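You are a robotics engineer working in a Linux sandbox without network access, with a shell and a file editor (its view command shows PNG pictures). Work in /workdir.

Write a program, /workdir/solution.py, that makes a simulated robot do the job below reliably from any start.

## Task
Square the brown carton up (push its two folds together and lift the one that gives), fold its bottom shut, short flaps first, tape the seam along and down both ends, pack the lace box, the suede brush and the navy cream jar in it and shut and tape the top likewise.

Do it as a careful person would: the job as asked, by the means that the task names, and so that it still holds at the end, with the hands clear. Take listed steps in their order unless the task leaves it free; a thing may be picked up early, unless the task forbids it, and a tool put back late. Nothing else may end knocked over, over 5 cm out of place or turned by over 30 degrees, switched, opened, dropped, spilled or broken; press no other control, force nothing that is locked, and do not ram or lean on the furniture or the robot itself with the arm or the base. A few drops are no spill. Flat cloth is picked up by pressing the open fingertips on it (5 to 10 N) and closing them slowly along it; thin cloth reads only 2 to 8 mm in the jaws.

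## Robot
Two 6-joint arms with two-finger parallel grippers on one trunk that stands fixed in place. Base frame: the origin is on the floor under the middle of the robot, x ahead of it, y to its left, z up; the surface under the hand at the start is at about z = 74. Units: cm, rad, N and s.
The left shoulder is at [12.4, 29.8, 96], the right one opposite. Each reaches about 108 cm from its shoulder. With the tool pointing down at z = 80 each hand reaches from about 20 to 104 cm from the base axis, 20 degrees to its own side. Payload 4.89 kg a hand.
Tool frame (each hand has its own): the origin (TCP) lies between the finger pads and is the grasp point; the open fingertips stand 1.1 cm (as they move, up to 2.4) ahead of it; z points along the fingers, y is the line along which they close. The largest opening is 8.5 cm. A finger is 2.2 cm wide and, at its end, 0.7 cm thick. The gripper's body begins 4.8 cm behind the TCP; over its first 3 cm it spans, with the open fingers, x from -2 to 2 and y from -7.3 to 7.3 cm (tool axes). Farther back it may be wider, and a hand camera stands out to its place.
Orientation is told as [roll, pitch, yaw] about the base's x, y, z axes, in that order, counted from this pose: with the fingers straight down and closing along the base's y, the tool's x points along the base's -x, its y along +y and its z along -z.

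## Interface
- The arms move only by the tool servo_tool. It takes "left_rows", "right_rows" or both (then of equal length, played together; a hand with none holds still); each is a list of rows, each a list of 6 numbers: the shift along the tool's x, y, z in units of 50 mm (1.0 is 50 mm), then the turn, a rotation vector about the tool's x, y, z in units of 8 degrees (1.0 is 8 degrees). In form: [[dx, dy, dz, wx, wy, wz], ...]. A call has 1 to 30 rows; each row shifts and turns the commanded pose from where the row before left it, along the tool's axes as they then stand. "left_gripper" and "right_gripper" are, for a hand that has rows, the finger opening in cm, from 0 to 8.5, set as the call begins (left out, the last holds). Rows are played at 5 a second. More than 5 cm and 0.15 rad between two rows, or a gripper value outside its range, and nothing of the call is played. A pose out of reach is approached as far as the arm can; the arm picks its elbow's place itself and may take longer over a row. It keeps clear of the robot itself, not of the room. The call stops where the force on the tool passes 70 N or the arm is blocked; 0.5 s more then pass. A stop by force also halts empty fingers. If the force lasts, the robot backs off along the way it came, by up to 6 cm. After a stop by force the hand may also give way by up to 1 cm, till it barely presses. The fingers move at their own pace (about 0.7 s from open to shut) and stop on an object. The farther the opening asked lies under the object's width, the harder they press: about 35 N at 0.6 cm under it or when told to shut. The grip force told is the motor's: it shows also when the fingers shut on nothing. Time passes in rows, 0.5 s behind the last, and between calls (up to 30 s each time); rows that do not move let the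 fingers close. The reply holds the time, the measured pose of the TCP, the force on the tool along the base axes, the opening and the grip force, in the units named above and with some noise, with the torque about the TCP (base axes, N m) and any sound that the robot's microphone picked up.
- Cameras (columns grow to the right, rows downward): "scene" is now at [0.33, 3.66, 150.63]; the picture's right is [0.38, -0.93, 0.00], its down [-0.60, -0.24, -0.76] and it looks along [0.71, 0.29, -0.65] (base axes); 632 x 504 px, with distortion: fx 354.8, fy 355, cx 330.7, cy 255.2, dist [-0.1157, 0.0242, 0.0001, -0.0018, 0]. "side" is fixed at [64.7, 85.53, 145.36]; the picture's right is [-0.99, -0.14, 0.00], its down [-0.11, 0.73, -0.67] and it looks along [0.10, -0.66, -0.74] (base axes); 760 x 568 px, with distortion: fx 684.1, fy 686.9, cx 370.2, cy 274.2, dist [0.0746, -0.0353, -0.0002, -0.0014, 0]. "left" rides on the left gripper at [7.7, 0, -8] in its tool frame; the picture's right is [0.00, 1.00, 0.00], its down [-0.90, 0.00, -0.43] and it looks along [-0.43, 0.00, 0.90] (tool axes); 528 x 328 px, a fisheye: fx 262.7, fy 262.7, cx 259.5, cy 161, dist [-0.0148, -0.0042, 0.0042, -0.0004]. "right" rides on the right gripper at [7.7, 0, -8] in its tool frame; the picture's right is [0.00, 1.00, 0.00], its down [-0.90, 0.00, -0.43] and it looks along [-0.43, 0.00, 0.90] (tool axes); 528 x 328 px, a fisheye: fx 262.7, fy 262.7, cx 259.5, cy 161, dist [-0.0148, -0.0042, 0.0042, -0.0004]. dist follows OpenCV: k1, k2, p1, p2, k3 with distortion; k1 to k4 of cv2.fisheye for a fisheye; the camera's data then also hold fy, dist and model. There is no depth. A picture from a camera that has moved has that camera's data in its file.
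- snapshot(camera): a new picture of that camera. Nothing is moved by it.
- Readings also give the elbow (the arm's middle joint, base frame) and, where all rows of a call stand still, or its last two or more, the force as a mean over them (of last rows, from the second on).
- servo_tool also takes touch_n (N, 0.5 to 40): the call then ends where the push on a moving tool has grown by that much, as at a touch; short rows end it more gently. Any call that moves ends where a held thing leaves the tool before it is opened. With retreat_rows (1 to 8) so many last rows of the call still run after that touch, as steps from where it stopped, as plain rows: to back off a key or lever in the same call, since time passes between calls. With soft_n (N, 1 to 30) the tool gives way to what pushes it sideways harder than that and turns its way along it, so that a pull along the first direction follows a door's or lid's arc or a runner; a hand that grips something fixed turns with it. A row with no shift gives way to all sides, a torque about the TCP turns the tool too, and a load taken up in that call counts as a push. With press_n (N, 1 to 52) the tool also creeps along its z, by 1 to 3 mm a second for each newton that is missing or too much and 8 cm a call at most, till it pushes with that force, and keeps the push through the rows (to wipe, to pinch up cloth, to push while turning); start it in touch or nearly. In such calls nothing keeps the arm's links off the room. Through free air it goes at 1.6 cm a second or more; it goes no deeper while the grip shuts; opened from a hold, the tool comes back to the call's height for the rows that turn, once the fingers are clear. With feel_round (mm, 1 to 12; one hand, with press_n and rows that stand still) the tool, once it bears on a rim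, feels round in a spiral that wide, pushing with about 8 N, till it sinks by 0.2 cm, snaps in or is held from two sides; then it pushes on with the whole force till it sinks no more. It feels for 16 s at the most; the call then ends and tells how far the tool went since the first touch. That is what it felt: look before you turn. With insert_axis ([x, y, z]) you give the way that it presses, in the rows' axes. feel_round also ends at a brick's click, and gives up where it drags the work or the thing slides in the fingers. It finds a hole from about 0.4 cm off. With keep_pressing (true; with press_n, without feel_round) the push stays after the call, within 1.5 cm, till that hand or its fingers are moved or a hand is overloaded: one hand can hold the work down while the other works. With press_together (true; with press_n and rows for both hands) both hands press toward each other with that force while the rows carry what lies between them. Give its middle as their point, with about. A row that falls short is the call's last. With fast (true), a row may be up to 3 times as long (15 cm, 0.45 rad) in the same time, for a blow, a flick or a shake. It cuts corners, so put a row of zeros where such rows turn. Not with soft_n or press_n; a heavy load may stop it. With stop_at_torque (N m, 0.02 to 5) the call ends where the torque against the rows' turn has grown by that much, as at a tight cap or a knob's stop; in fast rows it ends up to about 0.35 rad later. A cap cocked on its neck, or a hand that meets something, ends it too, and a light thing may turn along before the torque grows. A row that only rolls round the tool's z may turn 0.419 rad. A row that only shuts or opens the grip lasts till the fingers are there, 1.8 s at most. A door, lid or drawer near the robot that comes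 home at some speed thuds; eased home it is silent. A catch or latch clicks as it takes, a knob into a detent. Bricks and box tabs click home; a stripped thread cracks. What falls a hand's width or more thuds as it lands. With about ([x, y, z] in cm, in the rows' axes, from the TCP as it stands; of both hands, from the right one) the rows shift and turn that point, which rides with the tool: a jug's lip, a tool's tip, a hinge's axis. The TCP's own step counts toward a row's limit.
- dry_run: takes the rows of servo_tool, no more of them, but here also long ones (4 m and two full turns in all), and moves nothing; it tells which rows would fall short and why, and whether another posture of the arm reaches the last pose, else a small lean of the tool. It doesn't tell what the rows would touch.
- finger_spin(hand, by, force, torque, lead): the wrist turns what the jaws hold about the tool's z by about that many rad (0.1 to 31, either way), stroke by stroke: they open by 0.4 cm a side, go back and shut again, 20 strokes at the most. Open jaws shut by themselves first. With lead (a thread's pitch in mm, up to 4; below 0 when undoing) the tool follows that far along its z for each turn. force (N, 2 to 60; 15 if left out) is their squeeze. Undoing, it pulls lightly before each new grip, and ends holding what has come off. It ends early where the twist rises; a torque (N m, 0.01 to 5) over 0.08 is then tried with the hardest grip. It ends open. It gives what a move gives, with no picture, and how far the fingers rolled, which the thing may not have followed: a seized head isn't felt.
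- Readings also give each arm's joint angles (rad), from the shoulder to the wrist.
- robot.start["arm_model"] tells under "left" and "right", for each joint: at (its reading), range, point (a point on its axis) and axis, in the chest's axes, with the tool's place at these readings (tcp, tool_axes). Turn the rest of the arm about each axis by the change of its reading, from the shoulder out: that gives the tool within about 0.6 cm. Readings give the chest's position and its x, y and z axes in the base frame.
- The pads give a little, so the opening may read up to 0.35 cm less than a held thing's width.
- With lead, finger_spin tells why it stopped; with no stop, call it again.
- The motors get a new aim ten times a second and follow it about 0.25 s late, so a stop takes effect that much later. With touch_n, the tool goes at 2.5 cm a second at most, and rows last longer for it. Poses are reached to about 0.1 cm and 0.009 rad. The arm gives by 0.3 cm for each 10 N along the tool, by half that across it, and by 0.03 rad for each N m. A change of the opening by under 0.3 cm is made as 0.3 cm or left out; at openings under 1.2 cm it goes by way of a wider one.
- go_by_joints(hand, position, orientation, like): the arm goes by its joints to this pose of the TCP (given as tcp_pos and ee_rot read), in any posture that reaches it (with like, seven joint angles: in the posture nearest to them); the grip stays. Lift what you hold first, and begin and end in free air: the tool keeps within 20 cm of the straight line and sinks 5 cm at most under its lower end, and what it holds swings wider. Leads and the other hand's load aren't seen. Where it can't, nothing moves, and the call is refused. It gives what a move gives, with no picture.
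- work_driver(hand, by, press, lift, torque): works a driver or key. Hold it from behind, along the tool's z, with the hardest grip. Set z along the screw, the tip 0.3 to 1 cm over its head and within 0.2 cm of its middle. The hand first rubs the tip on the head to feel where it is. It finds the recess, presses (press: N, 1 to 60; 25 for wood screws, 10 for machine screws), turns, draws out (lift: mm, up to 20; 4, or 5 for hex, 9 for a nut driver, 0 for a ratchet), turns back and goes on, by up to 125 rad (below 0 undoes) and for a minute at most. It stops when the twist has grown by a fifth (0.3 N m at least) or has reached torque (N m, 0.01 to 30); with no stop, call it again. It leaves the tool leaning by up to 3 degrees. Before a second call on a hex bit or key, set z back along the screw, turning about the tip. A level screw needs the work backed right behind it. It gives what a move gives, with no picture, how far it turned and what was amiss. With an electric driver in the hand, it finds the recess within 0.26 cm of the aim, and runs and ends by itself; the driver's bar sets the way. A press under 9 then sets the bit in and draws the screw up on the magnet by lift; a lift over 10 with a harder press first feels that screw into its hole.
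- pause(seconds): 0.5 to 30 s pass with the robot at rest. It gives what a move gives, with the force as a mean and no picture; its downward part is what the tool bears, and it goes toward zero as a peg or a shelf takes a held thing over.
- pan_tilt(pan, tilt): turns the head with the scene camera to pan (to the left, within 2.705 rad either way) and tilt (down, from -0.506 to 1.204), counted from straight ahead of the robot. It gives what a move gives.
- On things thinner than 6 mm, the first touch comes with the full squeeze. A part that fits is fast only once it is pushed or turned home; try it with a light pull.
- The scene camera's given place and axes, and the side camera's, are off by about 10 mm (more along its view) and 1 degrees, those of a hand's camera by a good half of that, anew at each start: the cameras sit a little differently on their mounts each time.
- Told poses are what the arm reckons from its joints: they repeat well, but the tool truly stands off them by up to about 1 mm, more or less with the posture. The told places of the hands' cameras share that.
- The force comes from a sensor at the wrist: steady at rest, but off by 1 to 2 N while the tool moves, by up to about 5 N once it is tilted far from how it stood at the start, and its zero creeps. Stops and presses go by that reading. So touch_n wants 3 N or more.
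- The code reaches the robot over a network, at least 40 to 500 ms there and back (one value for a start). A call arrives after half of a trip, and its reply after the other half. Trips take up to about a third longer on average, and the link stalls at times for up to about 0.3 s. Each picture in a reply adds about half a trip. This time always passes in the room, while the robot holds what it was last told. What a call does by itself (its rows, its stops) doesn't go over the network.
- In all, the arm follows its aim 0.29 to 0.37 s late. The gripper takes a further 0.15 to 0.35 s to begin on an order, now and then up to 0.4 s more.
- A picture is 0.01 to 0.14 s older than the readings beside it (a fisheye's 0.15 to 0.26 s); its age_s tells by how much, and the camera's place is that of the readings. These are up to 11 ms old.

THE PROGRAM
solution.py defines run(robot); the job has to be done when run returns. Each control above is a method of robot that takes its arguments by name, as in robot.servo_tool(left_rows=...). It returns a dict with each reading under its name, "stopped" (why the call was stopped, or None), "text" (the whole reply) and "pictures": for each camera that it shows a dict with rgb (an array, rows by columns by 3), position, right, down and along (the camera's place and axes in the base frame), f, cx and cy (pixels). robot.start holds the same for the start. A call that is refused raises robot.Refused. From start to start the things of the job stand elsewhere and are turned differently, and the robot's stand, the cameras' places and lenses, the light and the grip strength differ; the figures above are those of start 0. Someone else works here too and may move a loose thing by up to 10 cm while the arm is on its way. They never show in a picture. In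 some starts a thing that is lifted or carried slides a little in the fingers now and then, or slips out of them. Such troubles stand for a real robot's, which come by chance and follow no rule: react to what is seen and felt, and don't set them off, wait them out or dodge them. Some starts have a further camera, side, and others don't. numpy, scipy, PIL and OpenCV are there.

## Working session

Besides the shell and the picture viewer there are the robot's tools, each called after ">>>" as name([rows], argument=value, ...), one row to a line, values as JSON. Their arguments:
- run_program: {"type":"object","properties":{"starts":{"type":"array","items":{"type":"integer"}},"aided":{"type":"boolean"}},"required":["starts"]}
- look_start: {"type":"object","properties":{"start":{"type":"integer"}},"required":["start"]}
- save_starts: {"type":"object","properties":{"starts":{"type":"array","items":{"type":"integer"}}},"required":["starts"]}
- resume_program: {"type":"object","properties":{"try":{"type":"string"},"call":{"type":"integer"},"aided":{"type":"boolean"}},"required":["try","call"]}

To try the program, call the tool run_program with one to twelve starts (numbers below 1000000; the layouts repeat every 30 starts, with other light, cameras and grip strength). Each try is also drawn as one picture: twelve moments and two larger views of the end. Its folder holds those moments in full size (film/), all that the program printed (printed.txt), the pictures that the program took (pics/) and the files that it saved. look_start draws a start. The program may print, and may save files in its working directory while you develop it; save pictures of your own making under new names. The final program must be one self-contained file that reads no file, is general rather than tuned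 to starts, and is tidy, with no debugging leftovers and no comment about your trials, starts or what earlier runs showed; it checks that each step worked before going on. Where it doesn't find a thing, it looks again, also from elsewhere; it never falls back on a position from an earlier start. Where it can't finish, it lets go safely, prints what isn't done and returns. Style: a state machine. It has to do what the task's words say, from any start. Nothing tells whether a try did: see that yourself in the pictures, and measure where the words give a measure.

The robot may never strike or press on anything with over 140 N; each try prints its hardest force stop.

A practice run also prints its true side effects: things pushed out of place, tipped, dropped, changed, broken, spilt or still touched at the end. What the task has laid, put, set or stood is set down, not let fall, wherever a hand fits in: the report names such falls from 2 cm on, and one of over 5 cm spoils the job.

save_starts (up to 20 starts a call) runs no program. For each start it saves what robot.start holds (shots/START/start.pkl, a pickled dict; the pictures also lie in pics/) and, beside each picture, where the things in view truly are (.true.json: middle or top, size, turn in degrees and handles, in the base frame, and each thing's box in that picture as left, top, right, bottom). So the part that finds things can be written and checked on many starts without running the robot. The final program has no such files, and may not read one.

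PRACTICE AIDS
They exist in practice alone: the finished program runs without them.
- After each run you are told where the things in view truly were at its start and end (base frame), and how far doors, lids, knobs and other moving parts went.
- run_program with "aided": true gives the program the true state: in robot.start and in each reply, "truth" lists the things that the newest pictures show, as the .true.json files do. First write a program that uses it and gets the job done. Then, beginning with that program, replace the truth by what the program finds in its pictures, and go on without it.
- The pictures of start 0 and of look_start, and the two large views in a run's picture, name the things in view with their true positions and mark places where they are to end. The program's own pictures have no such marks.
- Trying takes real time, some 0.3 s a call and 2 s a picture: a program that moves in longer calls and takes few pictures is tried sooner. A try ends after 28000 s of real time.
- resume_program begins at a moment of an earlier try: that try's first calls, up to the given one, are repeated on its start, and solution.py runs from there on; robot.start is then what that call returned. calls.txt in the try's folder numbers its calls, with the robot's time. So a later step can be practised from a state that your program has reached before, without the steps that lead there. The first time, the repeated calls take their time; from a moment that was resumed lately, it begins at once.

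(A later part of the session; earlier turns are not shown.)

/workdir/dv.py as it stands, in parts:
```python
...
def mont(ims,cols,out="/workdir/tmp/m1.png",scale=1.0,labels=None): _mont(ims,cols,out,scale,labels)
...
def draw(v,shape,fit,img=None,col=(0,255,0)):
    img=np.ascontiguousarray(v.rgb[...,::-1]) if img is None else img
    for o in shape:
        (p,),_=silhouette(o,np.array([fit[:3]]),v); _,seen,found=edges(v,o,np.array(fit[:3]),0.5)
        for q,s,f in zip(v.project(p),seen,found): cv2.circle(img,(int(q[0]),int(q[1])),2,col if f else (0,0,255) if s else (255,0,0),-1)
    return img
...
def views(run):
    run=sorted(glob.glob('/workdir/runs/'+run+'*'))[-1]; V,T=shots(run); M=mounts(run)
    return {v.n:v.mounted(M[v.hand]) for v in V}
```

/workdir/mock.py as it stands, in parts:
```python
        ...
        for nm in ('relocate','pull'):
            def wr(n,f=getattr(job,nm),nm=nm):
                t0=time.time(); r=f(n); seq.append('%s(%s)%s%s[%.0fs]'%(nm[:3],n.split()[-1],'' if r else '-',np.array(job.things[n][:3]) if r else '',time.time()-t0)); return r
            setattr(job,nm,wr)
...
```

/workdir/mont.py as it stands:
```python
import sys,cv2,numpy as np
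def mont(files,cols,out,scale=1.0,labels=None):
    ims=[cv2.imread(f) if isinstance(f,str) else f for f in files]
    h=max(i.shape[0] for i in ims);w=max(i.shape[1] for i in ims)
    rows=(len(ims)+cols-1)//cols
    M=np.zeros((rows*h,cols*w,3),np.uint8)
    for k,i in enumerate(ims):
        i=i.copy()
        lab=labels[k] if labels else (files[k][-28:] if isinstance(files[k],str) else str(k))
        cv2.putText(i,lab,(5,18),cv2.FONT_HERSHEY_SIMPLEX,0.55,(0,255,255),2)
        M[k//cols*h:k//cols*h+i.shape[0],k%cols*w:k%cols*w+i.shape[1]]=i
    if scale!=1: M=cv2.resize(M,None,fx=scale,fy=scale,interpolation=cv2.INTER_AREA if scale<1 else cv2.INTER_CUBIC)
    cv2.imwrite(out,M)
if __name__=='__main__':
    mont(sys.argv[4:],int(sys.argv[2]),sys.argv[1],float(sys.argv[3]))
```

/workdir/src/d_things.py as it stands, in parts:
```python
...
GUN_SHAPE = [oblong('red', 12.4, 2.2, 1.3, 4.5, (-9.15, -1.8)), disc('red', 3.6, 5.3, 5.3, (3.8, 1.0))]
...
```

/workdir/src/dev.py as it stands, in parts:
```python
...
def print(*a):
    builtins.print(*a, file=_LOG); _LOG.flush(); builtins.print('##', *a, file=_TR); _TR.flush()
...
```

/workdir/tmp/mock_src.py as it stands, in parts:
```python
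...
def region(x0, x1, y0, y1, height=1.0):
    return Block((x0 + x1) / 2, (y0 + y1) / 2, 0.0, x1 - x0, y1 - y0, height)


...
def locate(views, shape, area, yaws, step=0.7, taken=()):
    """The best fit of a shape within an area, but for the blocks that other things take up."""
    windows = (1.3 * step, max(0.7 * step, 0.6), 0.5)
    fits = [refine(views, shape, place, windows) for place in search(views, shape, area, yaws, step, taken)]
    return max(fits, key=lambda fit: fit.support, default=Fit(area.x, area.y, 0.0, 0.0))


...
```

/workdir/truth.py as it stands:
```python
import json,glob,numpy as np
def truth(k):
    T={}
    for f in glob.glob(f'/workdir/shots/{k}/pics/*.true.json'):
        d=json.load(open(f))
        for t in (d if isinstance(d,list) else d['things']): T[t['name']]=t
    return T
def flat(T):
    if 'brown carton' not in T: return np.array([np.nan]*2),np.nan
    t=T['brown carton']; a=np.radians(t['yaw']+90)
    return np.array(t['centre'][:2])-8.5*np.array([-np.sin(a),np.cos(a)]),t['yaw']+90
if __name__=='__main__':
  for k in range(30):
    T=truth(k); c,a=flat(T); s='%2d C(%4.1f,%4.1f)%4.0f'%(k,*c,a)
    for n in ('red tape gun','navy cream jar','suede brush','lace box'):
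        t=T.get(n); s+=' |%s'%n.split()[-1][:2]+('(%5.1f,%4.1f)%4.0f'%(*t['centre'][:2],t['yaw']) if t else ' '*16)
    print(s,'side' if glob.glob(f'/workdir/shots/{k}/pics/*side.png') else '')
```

```bash
cd /workdir && sed -n 420,820p src/e_job.py; cat src/dev.py
```

```text
        rig.move(right=[bent(angle) for angle in range(132, 91, -5)], step=1.5)
        rig.move(right=[shifted(rig.aim['right'], 0, -2, 1.5), shifted(rig.aim['right'], -3, -10, 6)], step=1.5)
        self.sight_carton('squared', 'flat')
        if not stopped or self.stance != 'squared':
            raise Trouble('the carton has not opened', 'square' if self.stance == 'flat' else 'stand')
        self.done.add('square the carton up')
        return 'stand'

    def tip(self, after, x):
        """Takes the carton by its ends between both hands and turns its near side up."""
        rig, carton = self.rig, self.carton
        start, end = carton.at(STANCES[self.stance][3], 0, STANCES[self.stance][4]), vec(x, self.station[1], TABLE + STANCES[after][4])
        offset = vec(0, 0, 0) if self.stance == 'bottom shut' else vec(-0.5, 0, 1.0)

        def hands(angle, gap, lift):
            part = angle / 90
            middle = start + (end - start) * part
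            middle[2] = TABLE + lift + (start[2] - TABLE) * cos(angle) + (end[2] - TABLE) * sin(angle)
            turn = rot(EZ, carton.yaw * (1 - part)) @ rot(EY, angle)
            return {hand: two_fingers(hand, middle + turn @ (offset + (0, side * (12.3 + gap), 0)), 32, turn @ rot(EY, -70))
                    for hand, side in SIDE.items()}

        for hand, pose in hands(0, 5, 3).items():
            rig.travel(hand, pose, 6)
        rig.move(**hands(0, 3.5, 0), rest=3)
        zero = {hand: rig.force(hand) for hand in SIDE}

        def squeeze():
            return sum((rig.force(hand) - zero[hand])[1] * side for hand, side in SIDE.items()) / 2

        gap = -0.2
        rig.move(**hands(0, gap, 0), step=0.6, rest=3)
        while squeeze() < 8 and gap > -1.2:
            gap -= max(0.1, (10 - squeeze()) * 0.035)
            rig.move(**hands(0, gap, 0), rest=3)
        if squeeze() < 8:
            rig.move(**hands(0, 4, 0))
            raise Trouble('the carton is not between the hands')
        way = [hands(angle, gap, 1.5) for angle in range(0, 91, 6)]
        rig.move(**{hand: [poses[hand] for poses in way] for hand in SIDE}, step=2.2, rest=3)
        rig.move(**hands(90, gap, -1.2), step=0.3, touch_n=4)
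        rig.move(**{hand: [shifted(rig.aim[hand], 0, side * out, up) for out, up in ((1.5, 0), (5, 2))]
                    for hand, side in SIDE.items()}, step=1)
        self.set_carton(after, x - STANCES[after][3], self.station[1])

    def stand(self):
        """Stands the squared carton on its top flaps."""
        self.sight_carton('squared', 'bottom open')
        if self.stance == 'squared':
            self.tip('bottom open', self.station[0])
        return 'short_flaps'

    def lay_over(self):
        """First half of turning the carton upright."""
        self.sight_carton('bottom shut')
        self.tip('on its side', self.edge + 7)
        return 'set_upright'

    def set_upright(self):
        self.sight_carton('on its side')
        self.tip('top open', self.station[0])
        self.end = 'top'
        return 'pack'

    # ------------------------------------------------------------ flaps

    def rim(self):
        return STANCES[self.end + ' open'][4] + HALF_WALL

    def short_flaps(self):
        """Bends both short flaps far in, so that they spring back to lie flat."""
        rig = self.rig
        carton = self.sight_carton(self.end + ' open', self.end + ' half shut')
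        turn = rot(EZ, carton.yaw)

        def pose(hand, angle):
            side = SIDE[hand]
            axes = (turn @ rot(EY, -18 * (hand == 'right')) @ rot(EX, -side * np.interp(angle, [100, 150, 175], [25, 14, 4]))
                    @ rot(EZ, -side * 90) @ DOWN)
            return on_flap(carton.at(2, side * 12.1, self.rim() - 0.4), -side * turn @ EY, angle,
                           np.interp(angle, [90, 150], [5.5, 4.5]), axes)

        for hand in SIDE:
            rig.travel(hand, shifted(pose(hand, -30), 0, SIDE[hand], 2), 0)
        rig.move(**{hand: [pose(hand, angle) for angle in np.linspace(-15, 165, 20)] for hand in SIDE}, step=1.5, rest=3)
        behind = max(np.linalg.norm(rig.pose(hand)[0] - rig.aim[hand][0]) for hand in SIDE)
        rig.move(**{hand: [pose(hand, 145), pose(hand, 125), pose(hand, 100), shifted(pose(hand, 80), 0, 0, 3),
                           shifted(pose(hand, 80), -3, 9 * side, 6)] for hand, side in SIDE.items()}, step=2)
        if behind > 1.2:
            raise Trouble('a short flap does not fold in')
        return 'long_flaps'

    def long_flaps(self):
        """Folds both long flaps down and leaves the right hand holding them."""
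        rig = self.rig
        self.release_flaps()
        self.park('right')
        carton = self.sight_carton(self.end + ' half shut', self.end + ' shut')
        turn, rim = rot(EZ, carton.yaw), self.rim()
        self.set_carton(self.end + ' half shut', *carton[:3])

        def hands(angle):
            radius = np.interp(angle, [-15, 15], [7.1, 6.5])
            return {'left': on_flap(carton.at(8.7, 1, rim), -turn @ EX, angle, radius, turn @ FOLDING),
                    'right': on_flap(carton.at(-8.7, 1, rim), turn @ EX, angle, 6.5, turn @ HOLDING)}

        def sweep(*angles):
            return {hand: [hands(angle)[hand] for angle in np.linspace(*angles)] for hand in SIDE}

        rig.travel('right', shifted(hands(-20)['right'], -2, -2, 2), 0)
        rig.travel('left', shifted(hands(-20)['left'], 1, 8, 4), 0)
        rig.move(**hands(-20), step=2, rest=3)
        self.unloaded = rig.force('right')
        if rig.move(**sweep(-15, 65, 11), step=0.5, touch_n=17):
            rig.move(**{hand: shifted(rig.aim[hand], 2.5 * side, 0, 0) for hand, side in SIDE.items()}, step=1)
            raise Trouble('the long flaps jam', 'short_flaps')
        rig.move(**sweep(72, 88, 3), step=1, rest=2)
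        rig.move(right=[fingertip(carton.at(x, y, rim + 0.8), turn @ HOLDING) for x, y in ((-1, 1), (1.8, 1.5))],
                 left=shifted(hands(90)['left'], *(4 * turn @ EY)), step=1.2, rest=3)
        self.hold_flaps()
        self.set_carton(self.end + ' shut', *carton[:3])
        rig.move(left=[shifted(rig.aim['left'], 0, 3, 4), shifted(rig.aim['left'], -2, 12, 8)])
        rig.grip('left', 8.5)
        return 'take_gun'

    def hold_flaps(self):
        self.holding_flaps = True
        self.rig.press('right', -EZ, 12, 3, self.unloaded)

    def release_flaps(self):
        rig = self.rig
        if self.holding_flaps:
            self.holding_flaps = False
            rig.move(right=[shifted(rig.aim['right'], 0, 0, 3), shifted(rig.aim['right'], -8, -8, 8)], step=2)

    # ------------------------------------------------------------ tape

    def on_gun(self, gun, pivot):
        """The pose that holds the lying gun, turned about a point of it if the wrist's range asks for that."""
        for turn in range(25):
            axes = rot(EZ, gun.yaw - turn)
            pose = self.despite_slide((gun.at(*pivot) + axes @ (GUN_GRIP - pivot), axes @ GUN_TOOL))
            if reachable('left', [pose, shifted(pose, -2, 0, 8)]):
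                return pose
        raise Trouble('the handle of the tape gun is out of reach')

    def grasp_gun(self, gun):
        rig = self.rig
        self.gun_slide = np.zeros(3), np.eye(3)
        pose = self.on_gun(gun, GUN_GRIP)
        rig.travel('left', shifted(pose, -2, 0, 8), 6)
        fit = refine([self.picture('left')], GUN_SHAPE, np.array(gun[:3]), (0.8, 0.5))
        if fit.support < 0.4 or math.dist(fit[:2], gun[:2]) > 1:
            raise Trouble('the tape gun is no longer where it was')
        if rig.move(left=[shifted(pose, 0, 0, 4), pose], step=0.5, touch_n=10):
            raise Trouble('the fingers meet something beside the handle of the tape gun')
        rig.grip('left', 0)
        if abs(rig.opening('left') - 2.2) > 0.5:
            rig.grip('left', 6)
            raise Trouble('the tape gun is not in the fingers')
        self.gun_home = self.gun_home or gun
        rig.held['left'] = Hold(GUN, rig.opening('left'), np.c_[in_hand(GUN_BALLS), GUN_BALLS[:, 3]], pose, 6, 5.5)
        rig.move(left=shifted(pose, 0, 0, 0.6), rest=2)
        self.gun_view = self.picture('left')
        rig.move(left=shifted(pose, 0, 0, 7), step=1.5)

    def watch_gun(self, most=180):
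        """Looks how far the gun has slid in the jaws since it was grasped."""
        self.gun_slide = shift, turn = slide(self.gun_view, self.picture('left'), 'red', in_hand(GUN_MARKS))
        balls = np.c_[in_hand(GUN_BALLS) @ turn.T + shift, GUN_BALLS[:, 3]]
        self.rig.held['left'] = self.rig.held['left']._replace(balls=balls)
        if turn[0, 0] < cos(most):
            raise Trouble('the tape gun has turned in the fingers')

    def despite_slide(self, pose):
        shift, turn = self.gun_slide
        return pose[0] - pose[1] @ turn.T @ shift, pose[1] @ turn.T

    def take_gun(self):
        self.hold_flaps()
        self.sight_carton(self.end + ' shut')
        self.grasp_gun(self.find(GUN))
        return 'tape'

    def with_gun(self, along, height, lean, aside=0.0):
        """The pose that has the roller's axis at a place over the seam; the gun leans toward the far end."""
        carton = self.carton
        turn = rot(EZ, carton.yaw)
        nose, flank = turn @ vec(0, -sin(lean), -cos(lean)), -turn @ EX
        axes = np.column_stack([nose, np.cross(flank, nose), flank])
        roller = carton.at(aside, along, carton.height + height)
        return self.despite_slide((roller - axes @ (GUN_ROLLER - GUN_GRIP), axes @ GUN_TOOL))

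    def tape(self):
        """Rolls one strip up the right end, along the seam and down the left end, and cuts it."""
        rig, carton = self.rig, self.carton
        seam = rot(EZ, carton.yaw) @ EY
        zeros = {}
        rig.travel('left', self.with_gun(12, 8, 55, 7))
        self.watch_gun(8)
        for along, lean in ((12, 55), (0, 25), (-12, 5)):
            rig.move(left=self.with_gun(along, 7, lean, 7), step=3, rest=4)
            zeros[lean] = rig.force('left')
        rig.move(left=[self.with_gun(-16, 5, -8, 5), self.with_gun(-17.5, 2, -18), self.with_gun(-15.5, -5.5, -20)], step=2.5, rest=4)
        zeros[-20] = rig.force('left')
        rig.sync('left')
        self.watch_gun()

        def roll(direction, stops, reach):
            """Presses the roller on and rolls it through the stops."""
            depth = 0.0
            for along, height, lean in stops:
                pose = self.with_gun(along, height, lean)
                rig.move(left=shifted(pose, *(depth * direction)), step=1.2, turn=3, rest=3)
                zero = [np.interp(lean, sorted(zeros), [zeros[key][axis] for key in sorted(zeros)]) for axis in range(3)]
                rig.press('left', direction, 7, reach, np.array(zero))
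                depth = (rig.aim['left'][0] - pose[0]) @ direction

        rig.heard.clear()
        roll(seam, [(-14.2, height, -20) for height in (-5.5, -3, -0.2)], 3.5)
        rig.move(left=[self.with_gun(*stop) for stop in ((-12.9, 1.2, -18), (-12.3, 2.1, -12), (-11.3, 2.1, 0))], step=1, turn=3)
        roll(-EZ, [(-11, 1.5, 5), (-9, 1.5, 12)], 3)
        if not any('rip' in sound for sound in rig.heard):
            raise Trouble('no tape comes off the roll')
        axes = rig.aim['right'][1]
        rig.move(right=[shifted(rig.aim['right'], -1, -0.5, 1.8), fingertip(carton.at(-5.5, 0, carton.height + 1), axes),
                        fingertip(carton.at(-5.5, 0, carton.height), axes)], step=2, rest=3)
        self.hold_flaps()
        roll(-EZ, [(along, 1.0, np.interp(along, [-11, -4, 11.3], [5, 25, 55])) for along in (-9, -4, 1, 6, 11.3)], 3)
        rig.move(left=[self.with_gun(*stop, 55) for stop in ((12.2, 1.1), (13.3, 0.9), (14, 0.1))], step=1)
        roll(-seam, [(14, -0.8, 55), (14, -3, 55), (14, -5.5, 55)], 3.5)
        depth = rig.aim['left'][0] - self.with_gun(14, -5.5, 55)[0]
        for lean in (47, 43, 40, 37):
            if not any('snap' in sound for sound in rig.heard):
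                rig.move(left=shifted(self.with_gun(14, -5.5, lean), *depth), turn=2, rest=3)
        rig.move(left=[self.with_gun(16, -5.5, 42), self.with_gun(19, -2, 38)], step=1.5)
        return 'return_gun'

    def return_gun(self):
        """Lays the gun back and sees that it lies as it did."""
        if self.rig.held['left']:
            self.put_back('left')
        gun, home = self.find(GUN), self.gun_home
        if math.dist(gun[:2], home[:2]) > 2.5 or abs(gun.yaw - home.yaw) > 20:
            self.grasp_gun(gun)
            return 'return_gun'
        self.gun_home = None
        return 'inspect'

    def inspect(self):
        """Checks that the flaps stay shut and that the strip lies along the seam and down both ends."""
        self.release_flaps()
        carton = self.sight_carton(self.end + ' shut')
        views = [self.view]
        for hand, side in SIDE.items():
            views.append(self.look(hand, carton.at(0, 9 * side, carton.height), 27, 90 * side + carton.yaw, 42))
            self.park(hand)
        parts = [('seam', views, [carton.at(x, y, carton.height) for x in (-0.9, 0.9) for y in np.arange(-11.5, 11.6, 0.5)])]
        parts += [(hand + ' end', [view], [carton.at(0, 12.3 * side, carton.height - down) for down in np.arange(0.5, 3.6, 0.25)])
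                  for (hand, side), view in zip(SIDE.items(), views[1:])]
        for part, sights, points in parts:
            taped = np.max([np.prod(view.sample(view.likeness('orange'), np.array(points)), axis=0) for view in sights], axis=0)
            if np.mean(taped > 0.35) < 0.85:
                raise Trouble(f'there is no tape on the {part}', 'long_flaps')
        self.done |= {f'fold the {self.end} shut', f'tape the {self.end}'}
        return 'lay_over' if self.end == 'bottom' else 'finish'

    # ------------------------------------------------------------ packing

    def slot(self, name):
        x, y, _ = self.carton.at(*ITEMS[name].slot)
        return self.things[name]._replace(x=x, y=y, yaw=self.carton.yaw)

    def crowds(self, name, other):
        """Whether an item takes up the slot of another or the room that the fingers need there."""
        block, slot = self.things[name], self.slot(other)
        return name != other and (block.gap(slot) < -1.5 or not self.grasps(slot, ['left'], [ITEMS[other].tilt], [block], -0.3))

    def in_the_way(self, name):
        """Whether an item in the carton hinders a short flap or an item that is still to be packed."""
        block, carton = self.things[name], self.carton
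        if block.length < 5:
            block = block._replace(yaw=carton.yaw)
        across = np.abs((block.corners() - carton[:2]) @ rot(EZ, carton.yaw)[:2, 1]).max()
        swing = math.sqrt(FLAP ** 2 - (self.rim() - 1.2 - block.height) ** 2)
        return across + swing > 11.8 or any(self.crowds(name, other) for other in ITEMS if other not in self.packed)

    def set_in(self, name, grasp):
        self.packed.discard(name)
        self.pick(name, grasp)
        slot, item = self.slot(name), ITEMS[name]
        pose = on_item(slot, item.spin, item.tilt, self.base(slot))
        self.put('left', pose, self.rig.held['left'].width + 1.1, self.headroom(slot))
        self.things[name] = slot
        self.packed.add(name)
        self.rig.grip('left', 8.5)

    def pack(self):
        """Sees how the things in the carton lie, and sets the next item down in its slot."""
        self.park('right')
        carton = self.sight_carton('top open')
        for name in [name for name in ITEMS if self.inside(self.things[name])]:
            if not (self.recognise(name, [self.view], carton) or name in self.packed):
                self.find(name)
        waiting = [name for name in ITEMS
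                   if name not in self.settled and (name not in self.packed or self.in_the_way(name))]
        if not waiting:
            self.done |= {'pack the ' + name for name in ITEMS}
            return 'short_flaps'
        name = min(waiting, key=lambda name: any(self.crowds(other, name) for other in ITEMS))
        block = self.find(name)
        inside, grasps = self.inside(block), self.packing_grasps(name, block)
        self.visits[name] += inside
        hopeful = not inside or self.visits[name] <= MOST_REPACKS
        if hopeful and grasps:
            self.set_in(name, grasps[0])
        elif not (hopeful and (not inside or self.in_the_way(name)) and (self.relocate(name) or self.pull(name))):
            if not inside:
                raise Trouble(f'there is no way to take the {name}')
            print(f'pack: the {name} stays as it lies in the carton')
            self.packed.add(name)
            self.settled.add(name)
        return 'pack'

    def finish(self):
        """Lets go of everything and takes both hands away."""
        self.release_flaps()
        for hand in SIDE:
            if self.rig.held[hand]:
                self.put_back(hand)
            self.park(hand)

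    # ------------------------------------------------------------ when something goes wrong

    def draw_back(self, hand):
        """Lifts a hand off the things on the table."""
        rig = self.rig
        rig.sync(hand)
        things = self.obstacles()[len(self.furniture):]
        for _ in range(8 if things else 0):
            steps = [shifted(rig.aim[hand], -back, 0, up) for back, up in ((0, 3), (2, 2), (3, 0))]
            steps = [step for step in steps if reachable(hand, [step], 0)]
            if not steps or rig.clearance(hand, joints(hand, [rig.aim[hand]], None), rig.balls(hand), things)[0] > 1.5:
                break
            rig.move(**{hand: steps[0]}, step=1.5)

    def recover(self):
        """Takes the hands clear, but for one that holds the flaps, and puts back what they still hold."""
        rig = self.rig
        for hand in filter(rig.lost, SIDE):
            name, rig.held[hand] = rig.held[hand].name, None
            x, y, _ = rig.pose(hand)[0] + (12 * (name == GUN), 0, 0)
            self.things[name] = self.things[name]._replace(x=x, y=y)
            self.fallen.add(name)
        for hand in ['left'] if self.holding_flaps else SIDE:
            self.draw_back(hand)
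        for hand in SIDE:
            if rig.held[hand]:
                self.put_back(hand)
        if not self.holding_flaps:
            try:
                self.park('right')
            except Trouble:
                self.park('left')
                self.park('right')


Grasp = namedtuple('Grasp', 'hand spin tilt opening')
STEPS = ['square the carton up', 'fold the bottom shut', 'tape the bottom', *('pack the ' + name for name in ITEMS),
         'fold the top shut', 'tape the top']
AFTER_TROUBLE = {'tape': 'take_gun'}
MOST_TROUBLES, MOST_VISITS, MOST_REPACKS = 8, 24, 5


def work(job, state):
    """Runs the states, with a recovery after each trouble, till the job is done or has to be given up."""
    troubles, troubled = Counter(), False
    while state:
        job.visits[state] += 1
        try:
            if troubled:
                job.recover()
            troubled, state = False, getattr(job, state)()
        except Trouble as trouble:
            print(f'{state}: {trouble}')
            troubles[state] += 1
            troubled, state = True, trouble.then or AFTER_TROUBLE.get(state, state)
        if state and (troubles[state] >= MOST_TROUBLES or job.visits[state] >= MOST_VISITS):
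            state = None if state == 'finish' else 'finish'
    missing = [step for step in STEPS if step not in job.done]
    print('Not done: ' + ', '.join(missing) if missing else 'All done.')


def run(robot):
    work(Job(robot), 'survey')


# ================= dev hooks
import builtins, pickle, os, sys, json, time, traceback
_LOG = open('log.txt', 'w'); _TR = open('trace.txt', 'w')
def print(*a):
    builtins.print(*a, file=_LOG); _LOG.flush(); builtins.print('##', *a, file=_TR); _TR.flush()
def note(*a):
    builtins.print('   #', *a, file=_TR); _TR.flush()
np.set_printoptions(precision=2, suppress=True, linewidth=200)
STATES = globals().get('STATES') or 'survey align gather square stand short_flaps long_flaps take_gun tape return_gun inspect lay_over set_upright pack finish'.split()
CFG = json.load(open('/workdir/tmp/cfg.json'))
def _f(v, n=1): return '(' + ','.join('%.*f' % (n, x) for x in v) + ')'
class Spy:
    def __init__(s, robot, n=0):
        s.r = robot; s.start = robot.start; s.Refused = robot.Refused; s.n = n; s.last = robot.start; s.truth = {}; s.shots = open('shots.pkl', 'wb'); s.state = ''
    def brief(s):
        out = []
        for k, t in s.truth.items():
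            if 'now' in t: out.append(''.join(w[0] for w in k.split()[2:]) + '%.0f' % t['now'])
        return ' '.join(sorted(out))
    def __getattr__(s, name):
        f = getattr(s.r, name)
        def call(**kw):
            st = [fr for fr in traceback.extract_stack()[:-1] if fr.name not in ('play', 'move', 'work', 'run', 'wrapped') and 'solution' in fr.filename]
            who = '>'.join('%s:%d' % (fr.name, fr.lineno) for fr in st[-3:])
            rep = f(**kw); s.n += 1
            tr = rep.get('truth')
            if tr:
                if isinstance(tr, dict): tr = tr.get('things', tr)
                for t in tr: s.truth[t['name']] = t
            if name == 'snapshot':
                h = kw['camera']; p = dict(rep['pictures'][h]); p['rgb'] = cv2.imencode('.png', np.asarray(p['rgb']))[1]
                pickle.dump(dict(pic=p, hand=h, n=s.n, truth=tr, state=s.state, who=who, **({'p': s.last[h + '_tcp_pos'], 'rot': s.last[h + '_ee_rot'], 'o': s.last[h + '_opening']} if h in SIDE else {})), s.shots); s.shots.flush()
                builtins.print(s.n, who, 'PIC', h, s.brief(), *['%s%s%.0f/%s' % (t['name'].split()[-1], _f(t.get('centre', t.get('top'))), t['yaw'], t.get('tilt', '')) for t in tr or [] if t['name'] in (*ITEMS, 'red tape gun', 'brown carton inside')], file=_TR)
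            else:
                s.last = rep
                hs = [h for h in SIDE if h + '_rows' in kw]; hs += [h for h in SIDE if h not in hs and np.linalg.norm(rep[h + '_contact_force']) > 4]
                txt = ' '.join('%s%s F%s o%.1f' % (h[0].upper(), _f(rep[h + '_tcp_pos']), _f(rep[h + '_contact_force']), rep[h + '_opening']) for h in hs)
                extra = [l for l in rep['text'].split('\n') if 'heard' in l or 'as far as' in l or 'left the' in l]
                builtins.print(s.n, 't%.0f' % rep.get('clock', 0), who, len(kw.get(hs[0] + '_rows', [])) if hs else name, txt, ('STOP ' + str(rep['stopped'])[:70]) if rep['stopped'] else '', *extra, file=_TR)
            _TR.flush()
            return rep
        return call
def _dump(job, state, spy):
    d = {k: v for k, v in job.__dict__.items() if k not in ('rig', 'view', 'gun_view') and not callable(v)}
    def plain(v):
        if isinstance(v, Block): return ('Block', tuple(v))
        if isinstance(v, dict) and not isinstance(v, Counter): return {k: plain(x) for k, x in v.items()}
        if isinstance(v, list): return [plain(x) for x in v]
        if isinstance(v, tuple) and hasattr(v, '_fields'): return (type(v).__name__, tuple(v))
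        return v
    pickle.dump((state, plain(d), job.rig.aim, plain(job.rig.held), {k: v for k, v in spy.last.items() if k not in ('pictures', 'truth')}), open('job_%d.pkl' % spy.n, 'wb'))
def _load(v):
    if isinstance(v, tuple) and len(v) == 2 and isinstance(v[0], str) and v[0] in globals() and isinstance(v[1], tuple): return globals()[v[0]](*v[1])
    if isinstance(v, dict) and not isinstance(v, Counter): return {k: _load(x) for k, x in v.items()}
    if isinstance(v, list): return [_load(x) for x in v]
    return v
class _Stop(Exception): pass
def run(robot):
    resumed = bool(CFG['try']) and robot.start['clock'] > 0
    spy = Spy(robot, CFG['call'] if resumed else 0)
    state = 'survey'
    if resumed:
        state, d, aim, load, last = pickle.load(open('/workdir/runs/%s/job_%d.pkl' % (CFG['try'], CFG['call']), 'rb'))
        spy.start = spy.last = last
    job = Job(spy)
    if resumed:
        job.__dict__.update(_load(d)); job.rig.held = _load(load); job.rig.aim = aim; state = CFG.get('state') or state
    for name in STATES:
        def wrapped(fn=getattr(job, name), name=name):
            _dump(job, name, spy); spy.state = name
            print('[%d t%.0f cpu%.0f] %s' % (spy.n, spy.last.get('clock', 0), time.process_time(), name), job.stance, _f(job.carton[:3]) if job.carton else '', spy.brief())
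            if name + ':' + job.end == CFG.get('stop') or name == CFG.get('stop'): raise _Stop
            return fn()
        setattr(job, name, wrapped)
    try:
        work(job, state)
    except _Stop:
        pass
    except Exception:
        print(traceback.format_exc())
    print('[%d t%.0f] end' % (spy.n, spy.last.get('clock', 0)), spy.brief())
```

```bash
cd /workdir && sed -i 's/def wr(n,f=getattr(job,nm),nm=nm):/def wr(n,*a,f=getattr(job,nm),nm=nm):/; s/r=f(n); seq/r=f(n,*a); seq/' mock.py && nproc && for g in 0,1,2,3,4,5,6,7 8,9,10,11,12,13,14 15,16,17,18,19,20,21,22 23,24,25,26,27,28,29; do (python3 mock.py $g square > tmp/mock_$g.txt 2>&1 &) ; done; sleep 100; cat tmp/mock_0,* tmp/mock_8,* tmp/mock_15,* tmp/mock_23,* | grep -v carton | cut -c1-230
```

```text
2
0 E 58.7 st [69.2 32. ] ali ali rel(jar)[85.2 14.   0. ][2s] rel(box)-[0s] pul(box)[90.2 20.8 95. ][4s] calls 29 rows 254 8s
1 E 63.7 st [74.2 27.7] ali ali rel(jar)[70.7 -2.   0. ][1s] rel(box)-[0s] pul(box)[91.   5.7 54. ][3s] rel(box)[88.7 10.  90. ][1s] calls 41 rows 332 8s
2 E 63.7 st [74.2 27.7] ali ali rel(jar)[70.7 -2.   0. ][1s] rel(brush)[82.7  0.   0. ][0s] rel(box)-[0s] pul(box)[ 90.2   4.1 -88. ][3s] rel(box)[88.7 10.  90. ][2s] calls 53 rows 471 9s
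3 E 63.7 st [74.2 27.7] ali ali rel(jar)[90.2 10.   0. ][2s] rel(box)[91.7 18.   0. ][3s] calls 30 rows 296 7s
4 E 63.7 st [74.2 27.7] ali ali rel(jar)[70.7 -2.   0. ][1s] rel(box)[90.2 12.  90. ][0s] calls 31 rows 273 4s
5 E 63.7 st [74.2 27.7] ali ali rel(jar)[70.7 -2.   0. ][1s] rel(box)[91.7 16.  30. ][4s] calls 33 rows 345 7s
6 E 58.7 st [69.2 30. ] ali ali rel(jar)[65.7 -2.   0. ][1s] rel(box)[ 89.7   8.  120. ][2s] calls 30 rows 295 5s
7 E 68.7 st [79.2 22.4] ali ali rel(jar)[98.2 24.   0. ][2s] rel(brush)[75.7 -6.  60. ][1s] rel(box)-[0s] pul(box)[  95.4    7.5 -177. ][2s] rel(box)[93.7 38.  90. ][2s] calls 52 rows 460 10s
      furn2 left bottom gather:1089>relocate:1032>put:1124 0.2
      furn2 left bottom gather:1089>relocate:1032>put:1128>grip:252 0.2
8 E 63.7 st [74.2 27.7] ali ali rel(brush)[82.7  2.   0. ][1s] rel(box)[88.7 12.  90. ][1s] calls 30 rows 283 5s
9 E 68.7 st [79.2 22.4] ali ali rel(jar)[98.2 24.   0. ][2s] rel(brush)[75.7 -6.  60. ][2s] rel(box)[93.7 38.  90. ][5s] calls 43 rows 458 12s
      furn2 left bottom gather:1089>relocate:1032>put:1124 0.0
      furn2 left bottom gather:1089>relocate:1032>put:1128>grip:252 0.0
10 E 63.7 st [74.2 27.7] ali ali rel(jar)[70.7 -2.   0. ][1s] rel(box)[88.7 10.  90. ][2s] calls 31 rows 291 6s
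11 E 58.7 st [69.2 32. ] ali ali rel(jar)[74.7  4.   0. ][1s] rel(box)-[0s] pul(box)[  90.5   11.8 -124. ][3s] calls 31 rows 300 7s
12 E 63.7 st [74.2 27.7] ali ali rel(jar)[91.7  8.   0. ][2s] rel(brush)[70.7 -2.  90. ][2s] rel(box)[91.7 16.   0. ][5s] calls 42 rows 404 11s
13 E 58.7 st [69.2 32. ] ali ali rel(jar)[74.7  8.   0. ][1s] rel(box)[ 86.7  22.  150. ][3s] calls 30 rows 293 6s
14 E 58.7 st [69.2 32. ] ali ali rel(jar)[85.2 18.   0. ][2s] calls 19 rows 193 4s
15 E 58.7 st [69.2 30. ] ali ali rel(jar)[67.2  0.   0. ][1s] rel(box)[89.7 10.   0. ][1s] calls 32 rows 326 5s
16 E 63.7 st [74.2 27.7] ali ali rel(jar)[91.7 20.   0. ][2s] rel(box)[90.2 10.  90. ][1s] calls 30 rows 283 6s
17 E 58.7 st [69.2 32. ] ali rel(jar)-[3s] pul(jar)[  63.8    2.  -115. ][8s] ali ali rel(jar)[85.2 12.   0. ][2s] rel(box)[89.7 20.   0. ][3s] calls 41 rows 407 19s
      furn0 left bottom gather:1089>relocate:1031>pick:1118 -1.5
      furn0 left bottom gather:1089>relocate:1032>put:1123>travel:353 -0.7
18 E 63.7 st [74.2 27.7] ali ali rel(jar)[90.2 10.   0. ][2s] rel(brush)[79.7  0.  30. ][1s] rel(box)[91.7 18.   0. ][3s] calls 41 rows 384 8s
19 E 63.7 st [74.2 27.7] ali ali rel(jar)[70.7 -2.   0. ][1s] rel(box)[88.7 10.  90. ][2s] calls 31 rows 298 5s
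20 E 63.7 st [74.2 27.7] ali ali rel(jar)[79.7  2.   0. ][1s] rel(brush)[70.7 -4.  90. ][2s] rel(box)[88.7  6.  90. ][1s] calls 41 rows 342 7s
21 E 58.7 st [69.2 32. ] ali ali rel(jar)[85.2 12.   0. ][1s] rel(box)[86.7 22.  30. ][4s] calls 31 rows 310 7s
22 E 63.7 st [74.2 27.7] ali ali rel(jar)[88.7  4.   0. ][1s] rel(box)[78.2  0.  30. ][0s] rel(brush)-[0s] pul(brush)[93.2 11.7 84. ][1s] rel(brush)[91.7 14.   0. ][0s] calls 53 rows 457 5s
23 E 58.7 st [69.2 32. ] ali ali rel(jar)[74.7  4.   0. ][1s] rel(box)-[0s] pul(box)[ 92.8  16.2 -77. ][3s] calls 29 rows 260 7s
24 E 58.7 st [69.2 30. ] ali ali rel(jar)[65.7 -2.   0. ][1s] rel(box)[ 88.2   6.  120. ][5s] calls 30 rows 302 8s
      furn1 left bottom gather:1089>relocate:1031>pick:1105 0.2
      furn1 left bottom gather:1089>relocate:1031>pick:1112>grip:252 0.2
      furn0 left bottom gather:1089>relocate:1031>pick:1118 -0.8
      furn1 left bottom gather:1089>relocate:1031>pick:1118 0.2
      furn0 left bottom gather:1089>relocate:1032>put:1123>travel:353 -0.2
25 E 63.7 st [74.2 27.7] ali rel(jar)[99.2 36.   0. ][4s] ali ali rel(box)-[0s] pul(box)[90.7 10.  73. ][3s] calls 30 rows 254 11s
26 E 58.7 st [69.2 30. ] ali ali rel(brush)[85.2  0.  90. ][0s] rel(box)-[0s] pul(box)[ 86.6  11.3 100. ][5s] calls 32 rows 359 8s
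27 E 63.7 st [74.2 27.7] ali rel(jar)[99.2 30.   0. ][7s] ali ali rel(box)[88.7  8.  90. ][2s] calls 32 rows 302 11s
28 E 58.7 st [69.2 30. ] ali ali rel(box)[ 86.7   8.  150. ][1s] calls 19 rows 201 3s
29 E 63.7 st [74.2 27.7] ali ali rel(brush)[85.7  4.  30. ][0s] rel(box)-[0s] pul(box)[ 95.3   8.7 100. ][4s] rel(box)[91.7 14.   0. ][1s] calls 44 rows 452 8s
```

```bash
cd /workdir && cat dv.py | head -40; ls runs/050_start8 | head -50; ls runs/050_start8/film; grep -n "slipped" runs/0*/log.txt | head -30
```

```text
# offline vision helpers
import glob,pickle,sys,time
for f in ('a_geometry','b_robot','c_vision','d_things'): exec(open(f'/workdir/src/{f}.py').read())
np.set_printoptions(precision=2,suppress=True,linewidth=170)
from mont import mont as _mont
def mont(ims,cols,out="/workdir/tmp/m1.png",scale=1.0,labels=None): _mont(ims,cols,out,scale,labels)
def raw(run):
    f=open(run+'/shots.pkl','rb'); out=[]
    while True:
        try: x=pickle.load(f)
        except EOFError: return out
        out+=x if isinstance(x,list) else [x]
def shots(run):
    V=[];T={}
    for s in raw(run):
        if s['hand'] not in SIDE: continue
        p=dict(s['pic']); p['rgb']=cv2.imdecode(p['rgb'],1)
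        v=View(p,s['hand'],(np.array(s['p']),Rotation.from_euler('xyz',s['rot']).as_matrix()@DOWN),s['o']); v.rgb=p['rgb']; v.n=s['n']; v.state=s.get('state'); v.who=s.get('who')
        v.truth={t['name']:t for t in s['truth'] or []}; T.update(v.truth); V.append(v)
    return V,T
def flat_truth(T):
    t=T['brown carton inside']; a=t['yaw']+90
    return np.r_[(np.array(t['top'])+rot(EZ,a)@vec(4.45,-8.5,0))[:2],a]
def draw(v,shape,fit,img=None,col=(0,255,0)):
    img=np.ascontiguousarray(v.rgb[...,::-1]) if img is None else img
    for o in shape:
        (p,),_=silhouette(o,np.array([fit[:3]]),v); _,seen,found=edges(v,o,np.array(fit[:3]),0.5)
        for q,s,f in zip(v.project(p),seen,found): cv2.circle(img,(int(q[0]),int(q[1])),2,col if f else (0,0,255) if s else (255,0,0),-1)
    return img
def like(v,t): return cv2.cvtColor((v.likeness(t)*255*(0.5+0.5*v.seen)).astype(np.uint8),cv2.COLOR_GRAY2BGR)
def mounts(run):
    if not glob.glob(run+'/job_*.pkl'): run='/workdir/runs/040_start7'
    f=sorted(glob.glob(run+'/job_*.pkl'),key=lambda f:int(f.split('_')[-1][:-4]))[-1]
    return pickle.load(open(f,'rb'))[1]['mounts']
def views(run):
    run=sorted(glob.glob('/workdir/runs/'+run+'*'))[-1]; V,T=shots(run); M=mounts(run)
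    return {v.n:v.mounted(M[v.hand]) for v in V}
calls.txt
film
film.png
job_0.pkl
job_114.pkl
job_126.pkl
job_169.pkl
job_178.pkl
job_18.pkl
job_188.pkl
job_198.pkl
job_208.pkl
job_224.pkl
job_239.pkl
job_255.pkl
job_257.pkl
job_264.pkl
job_283.pkl
job_294.pkl
job_301.pkl
job_320.pkl
job_336.pkl
job_35.pkl
job_352.pkl
job_368.pkl
job_37.pkl
job_384.pkl
job_400.pkl
job_416.pkl
job_432.pkl
job_50.pkl
job_63.pkl
job_81.pkl
job_91.pkl
job_97.pkl
log.txt
pics
printed.txt
shots.pkl
solution.py
trace.txt
00_0s.png
01_53s.png
02_77s.png
03_113s.png
04_172s.png
05_218s.png
06_319s.png
07_396s.png
08_552s.png
09_765s.png
10_850s.png
11_984s.png
runs/031_start1/log.txt:7:The lace box has slipped out of the fingers.
runs/033_start1/log.txt:30:   TROUBLE the navy cream jar has slipped out of the fingers 151 (72.2,1.4,82.9)
runs/033_start5/log.txt:9:   TROUBLE the navy cream jar has slipped out of the fingers 48 (70.0,5.2,97.0)
runs/048_start11/log.txt:18:pack: the lace box has slipped out of the fingers
runs/048_start29/log.txt:27:return_gun: the tape gun has slipped out of the fingers
runs/050_start17/log.txt:20:pack: the navy cream jar has slipped out of the fingers
runs/050_start8/log.txt:25:tape: the tape gun has slipped out of the fingers
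```

```bash
cd /workdir && python3 -c "
from dv import *
V=views('050_start8')
ks=[k for k in V if 'grasp_gun' in V[k].who or 'watch_gun' in V[k].who or 'take_gun' in V[k].who]
print([(k,V[k].who[-30:]) for k in ks][:12])
import cv2
a=cv2.imread('runs/050_start8/film/11_984s.png'); print(a.shape)
ims=[np.ascontiguousarray(V[k].rgb[...,::-1]) for k in ks[1:4]]
ims.append(cv2.resize(a,(528,int(528*a.shape[0]/a.shape[1])))[:328] if a.shape[0]*528//a.shape[1]>=328 else cv2.copyMakeBorder(cv2.resize(a,(528,528*a.shape[0]//a.shape[1])),0,328-528*a.shape[0]//a.shape[1],0,0,0))
mont(ims,2)
"; awk '$1>=294 && $1<=303' runs/050_start8/trace.txt | cut -c1-220; grep -B6 -A6 "slipped" runs/048_start29/trace.txt | cut -c1-220
```

```text
[(121, 'n:1317>picture:812>picture:357'), (125, 'n:1329>picture:812>picture:357'), (129, 'n:1334>picture:812>picture:357'), (134, 'n:1334>picture:812>picture:357'), (172, 'n:1334>picture:812>picture:357'), (289, 'n:1317>picture:812>picture:357'), (293, 'n:1329>picture:812>picture:357'), (297, 'n:1334>picture:812>picture:357')]
(400, 640, 3)
294 t740 take_gun:1347>grasp_gun:1330 5 L(79.2,53.8,83.9) F(3.1,0.5,-1.7) o2.2 R(75.0,28.1,86.4) F(2.3,-2.8,9.7) o0.0 
295 t747 tape:1364>travel:353 30 L(80.7,59.6,109.9) F(4.0,1.5,0.4) o2.2 R(75.0,28.1,86.4) F(2.0,-3.2,10.1) o0.0 
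296 t750 tape:1364>travel:353 11 L(80.8,56.5,108.2) F(3.7,3.5,0.3) o2.2 R(75.0,28.1,86.4) F(1.6,-3.3,9.8) o0.0 
297 watch_gun:1334>picture:812>picture:357 PIC left -0 bbf90 btf82 bw89 fbf90 ftf90 lbf90 ltf90 lw91 rbf90 rtf90 rw91 box(76.8,31.4,76.0)-178/0 inside(74.3,27.5,74.8)-89/ brush(76.6,25.5,76.5)-179/8 jar(69.4,28.9,76.6)10
298 t752 tape:1367 5 L(80.8,56.5,107.4) F(4.0,3.5,0.2) o2.2 R(75.0,28.1,86.4) F(1.8,-3.1,10.2) o0.0 
299 t755 tape:1367 12 L(81.2,34.4,113.7) F(3.2,2.6,-1.2) o2.2 R(75.0,28.1,86.4) F(1.8,-3.2,10.3) o0.0 
300 t758 tape:1367 11 L(81.4,14.5,114.8) F(2.9,1.4,-1.0) o2.2 R(75.0,28.1,86.4) F(1.6,-2.9,10.1) o0.0 
301 t760 tape:1369 16 L(76.0,1.6,108.8) F(3.5,0.4,2.8) o0.0 R(75.0,28.2,86.7) F(-0.6,-1.9,3.6) o0.0 STOP stopped in row 7 (left hand): the held thing left the tool; the comman heard: thud stopped in row 7 (left hand): th
302 t762 take_gun:1345>hold_flaps:1293>press:271 4 R(75.0,28.2,86.5) F(-0.4,-1.0,5.3) o0.0 L(76.0,1.5,108.8) F(3.4,0.2,3.0) o0.0 
303 t763 take_gun:1345>hold_flaps:1293>press:271 4 R(75.0,28.2,86.4) F(-0.2,-1.0,6.9) o0.0 L(76.0,1.5,108.8) F(3.4,0.4,2.9) o0.0 
360 t904 tape:1396 7 L(73.6,57.0,102.6) F(-0.1,-0.2,-3.2) o2.2 R(66.6,25.5,86.4) F(1.0,0.9,10.7) o0.0 
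## [360 t904 cpu38] return_gun top shut (73.7,26.4,0.6) bbf90 btf90 bw90 fbf90 ftf90 lbf90 ltf90 lw90 rbf90 rtf90 rw90
361 t913 return_gun:1402>put_back:1121>travel:351 30 L(83.9,56.7,86.2) F(-0.3,0.6,-3.5) o2.2 R(66.6,25.5,86.4) F(0.1,1.0,11.3) o0.0  heard: snap
362 t914 return_gun:1402>put_back:1121>travel:351 2 L(83.9,56.7,83.9) F(0.4,0.1,-3.1) o2.2 R(66.6,25.5,86.4) F(1.0,0.6,10.6) o0.0 
363 watch_gun:1329>picture:810>picture:355 PIC left bbf90 btf90 bw90 fbf90 ftf90 lbf90 ltf90 lw90 rbf90 rtf90 rw90 box(76.2,30.8,76.0)1/0 inside(73.8,26.3,74.8)-89/ brush(76.1,25.0,76.3)-180/0 jar(68.9,28.5,76.7)124/6 gu
364 t916 put_back:1124>put:1110>travel:351 2 L(84.0,56.7,82.4) F(0.5,0.8,1.1) o0.0 STOP stopped in row 2 (left hand): the held thing left the tool; the comman stopped in row 2 (left hand): the held thing left the tool; t
## return_gun: the tape gun has slipped out of the fingers
## [364 t916 cpu40] return_gun top shut (73.7,26.4,0.6) bbf90 btf90 bw90 fbf90 ftf90 lbf90 ltf90 lw90 rbf90 rtf90 rw90
365 t918 seen_closely:874>look:827>travel:351 7 L(87.0,56.1,101.9) F(0.3,0.5,0.3) o8.5 R(66.6,25.5,86.5) F(1.4,2.1,3.2) o0.0 
366 look:828>picture:810>picture:355 PIC left bbf90 btf90 bw90 fbf90 ftf90 lbf90 ltf90 lw90 rbf90 rtf90 rw90 box(76.2,30.8,76.0)1/0 inside(73.8,26.3,74.8)-89/ brush(76.1,25.0,76.3)-180/0 jar(68.9,28.5,76.7)124/6
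367 t921 return_gun:1405>grasp_gun:1311>travel:351 6 L(83.8,52.8,84.9) F(0.7,0.4,0.7) o6.0 R(66.6,25.5,86.5) F(1.6,2.7,3.7) o0.0 
368 grasp_gun:1312>picture:810>picture:355 PIC left bbf90 btf90 bw90 fbf90 ftf90 lbf90 ltf90 lw90 rbf90 rtf90 rw90 box(76.2,30.8,76.0)1/0 inside(73.8,26.3,74.8)-89/ brush(76.1,25.0,76.3)-180/0 jar(68.9,28.5,76.7)124/6 gu
369 t925 return_gun:1405>grasp_gun:1315 17 L(86.0,52.7,77.0) F(0.1,0.5,0.9) o6.0 R(66.6,25.5,86.5) F(1.1,2.4,3.5) o0.0 
```

View /workdir/tmp/m1.png

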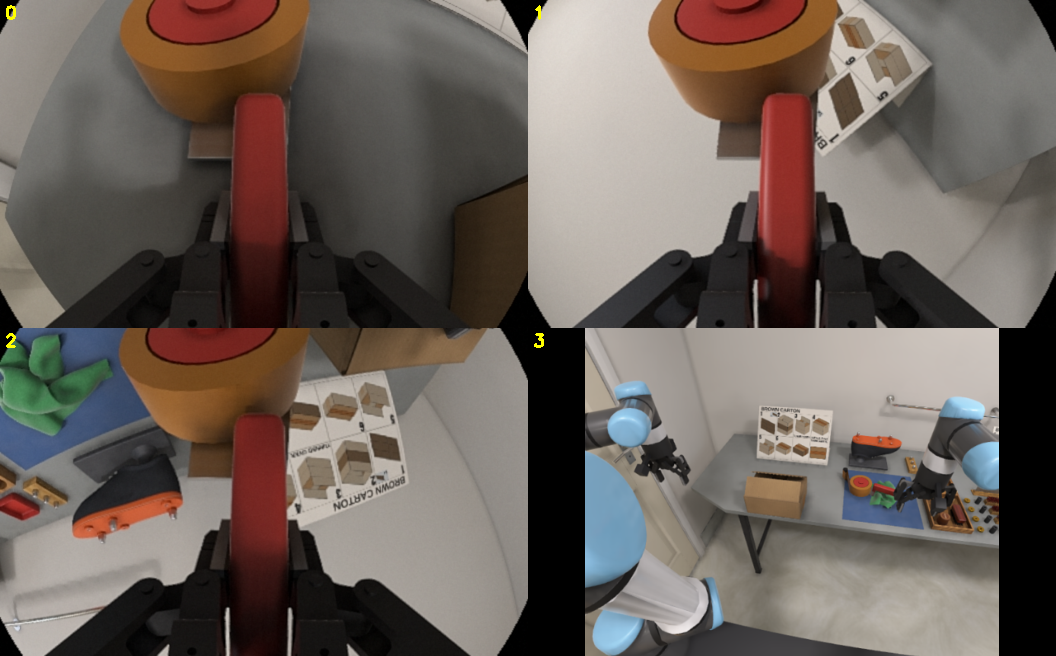

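View /workdir/runs/050_start8/film/11_984s.png

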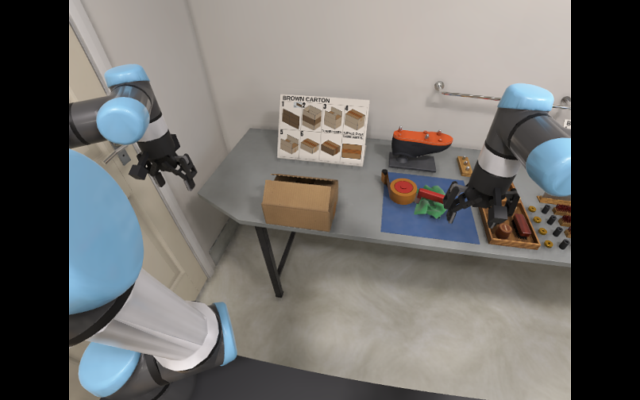

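```bash
cd /workdir && cat > tmp/g1.py <<'E'
import sys; sys.path.insert(0,'/workdir')
from dv import *
V=views('050_start8')
ks=[k for k in V if 301<k<322]
ims=[]
for k in ks:
    v=V[k]; t=time.time()
    f=locate([v],GUN_SHAPE,region(63,108,-40,85),range(0,360,6))
    g=v.truth.get('red tape gun')
    print(k,v.position,np.array(f),'%.1fs'%(time.time()-t),g and (g['centre'],g['yaw'],g.get('tilt')))
    if f.support>0.3: ims.append(draw(v,GUN_SHAPE,f))
mont(ims[:4],2)
E
python3 tmp/g1.py
```

```text
306 [ 74.16  27.79 112.95] [ 86.15 -40.04 258.38   0.  ] 0.6s None
308 [ 83.91   0.91 112.26] [ 85.05 -25.08 238.66   0.5 ] 0.5s None
310 [ 78.36  10.52 110.05] [ 87.45 -15.98  71.06   0.71] 0.7s None
312 [ 78.3   -8.62 110.27] [ 87.73 -23.76 269.23   0.43] 0.5s None
314 [ 75.59   0.01 110.35] [ 87.73 -15.93  74.2    0.68] 0.7s None
316 [ 93.62   4.94 110.3 ] [ 94.71 -12.59 336.27   0.25] 0.6s None
318 [ 93.65  34.94 110.34] [85.5 22.5  0.   0. ] 0.2s None
320 [ 78.52  57.95 110.32] [85.5 22.5  0.   0. ] 0.2s None
```

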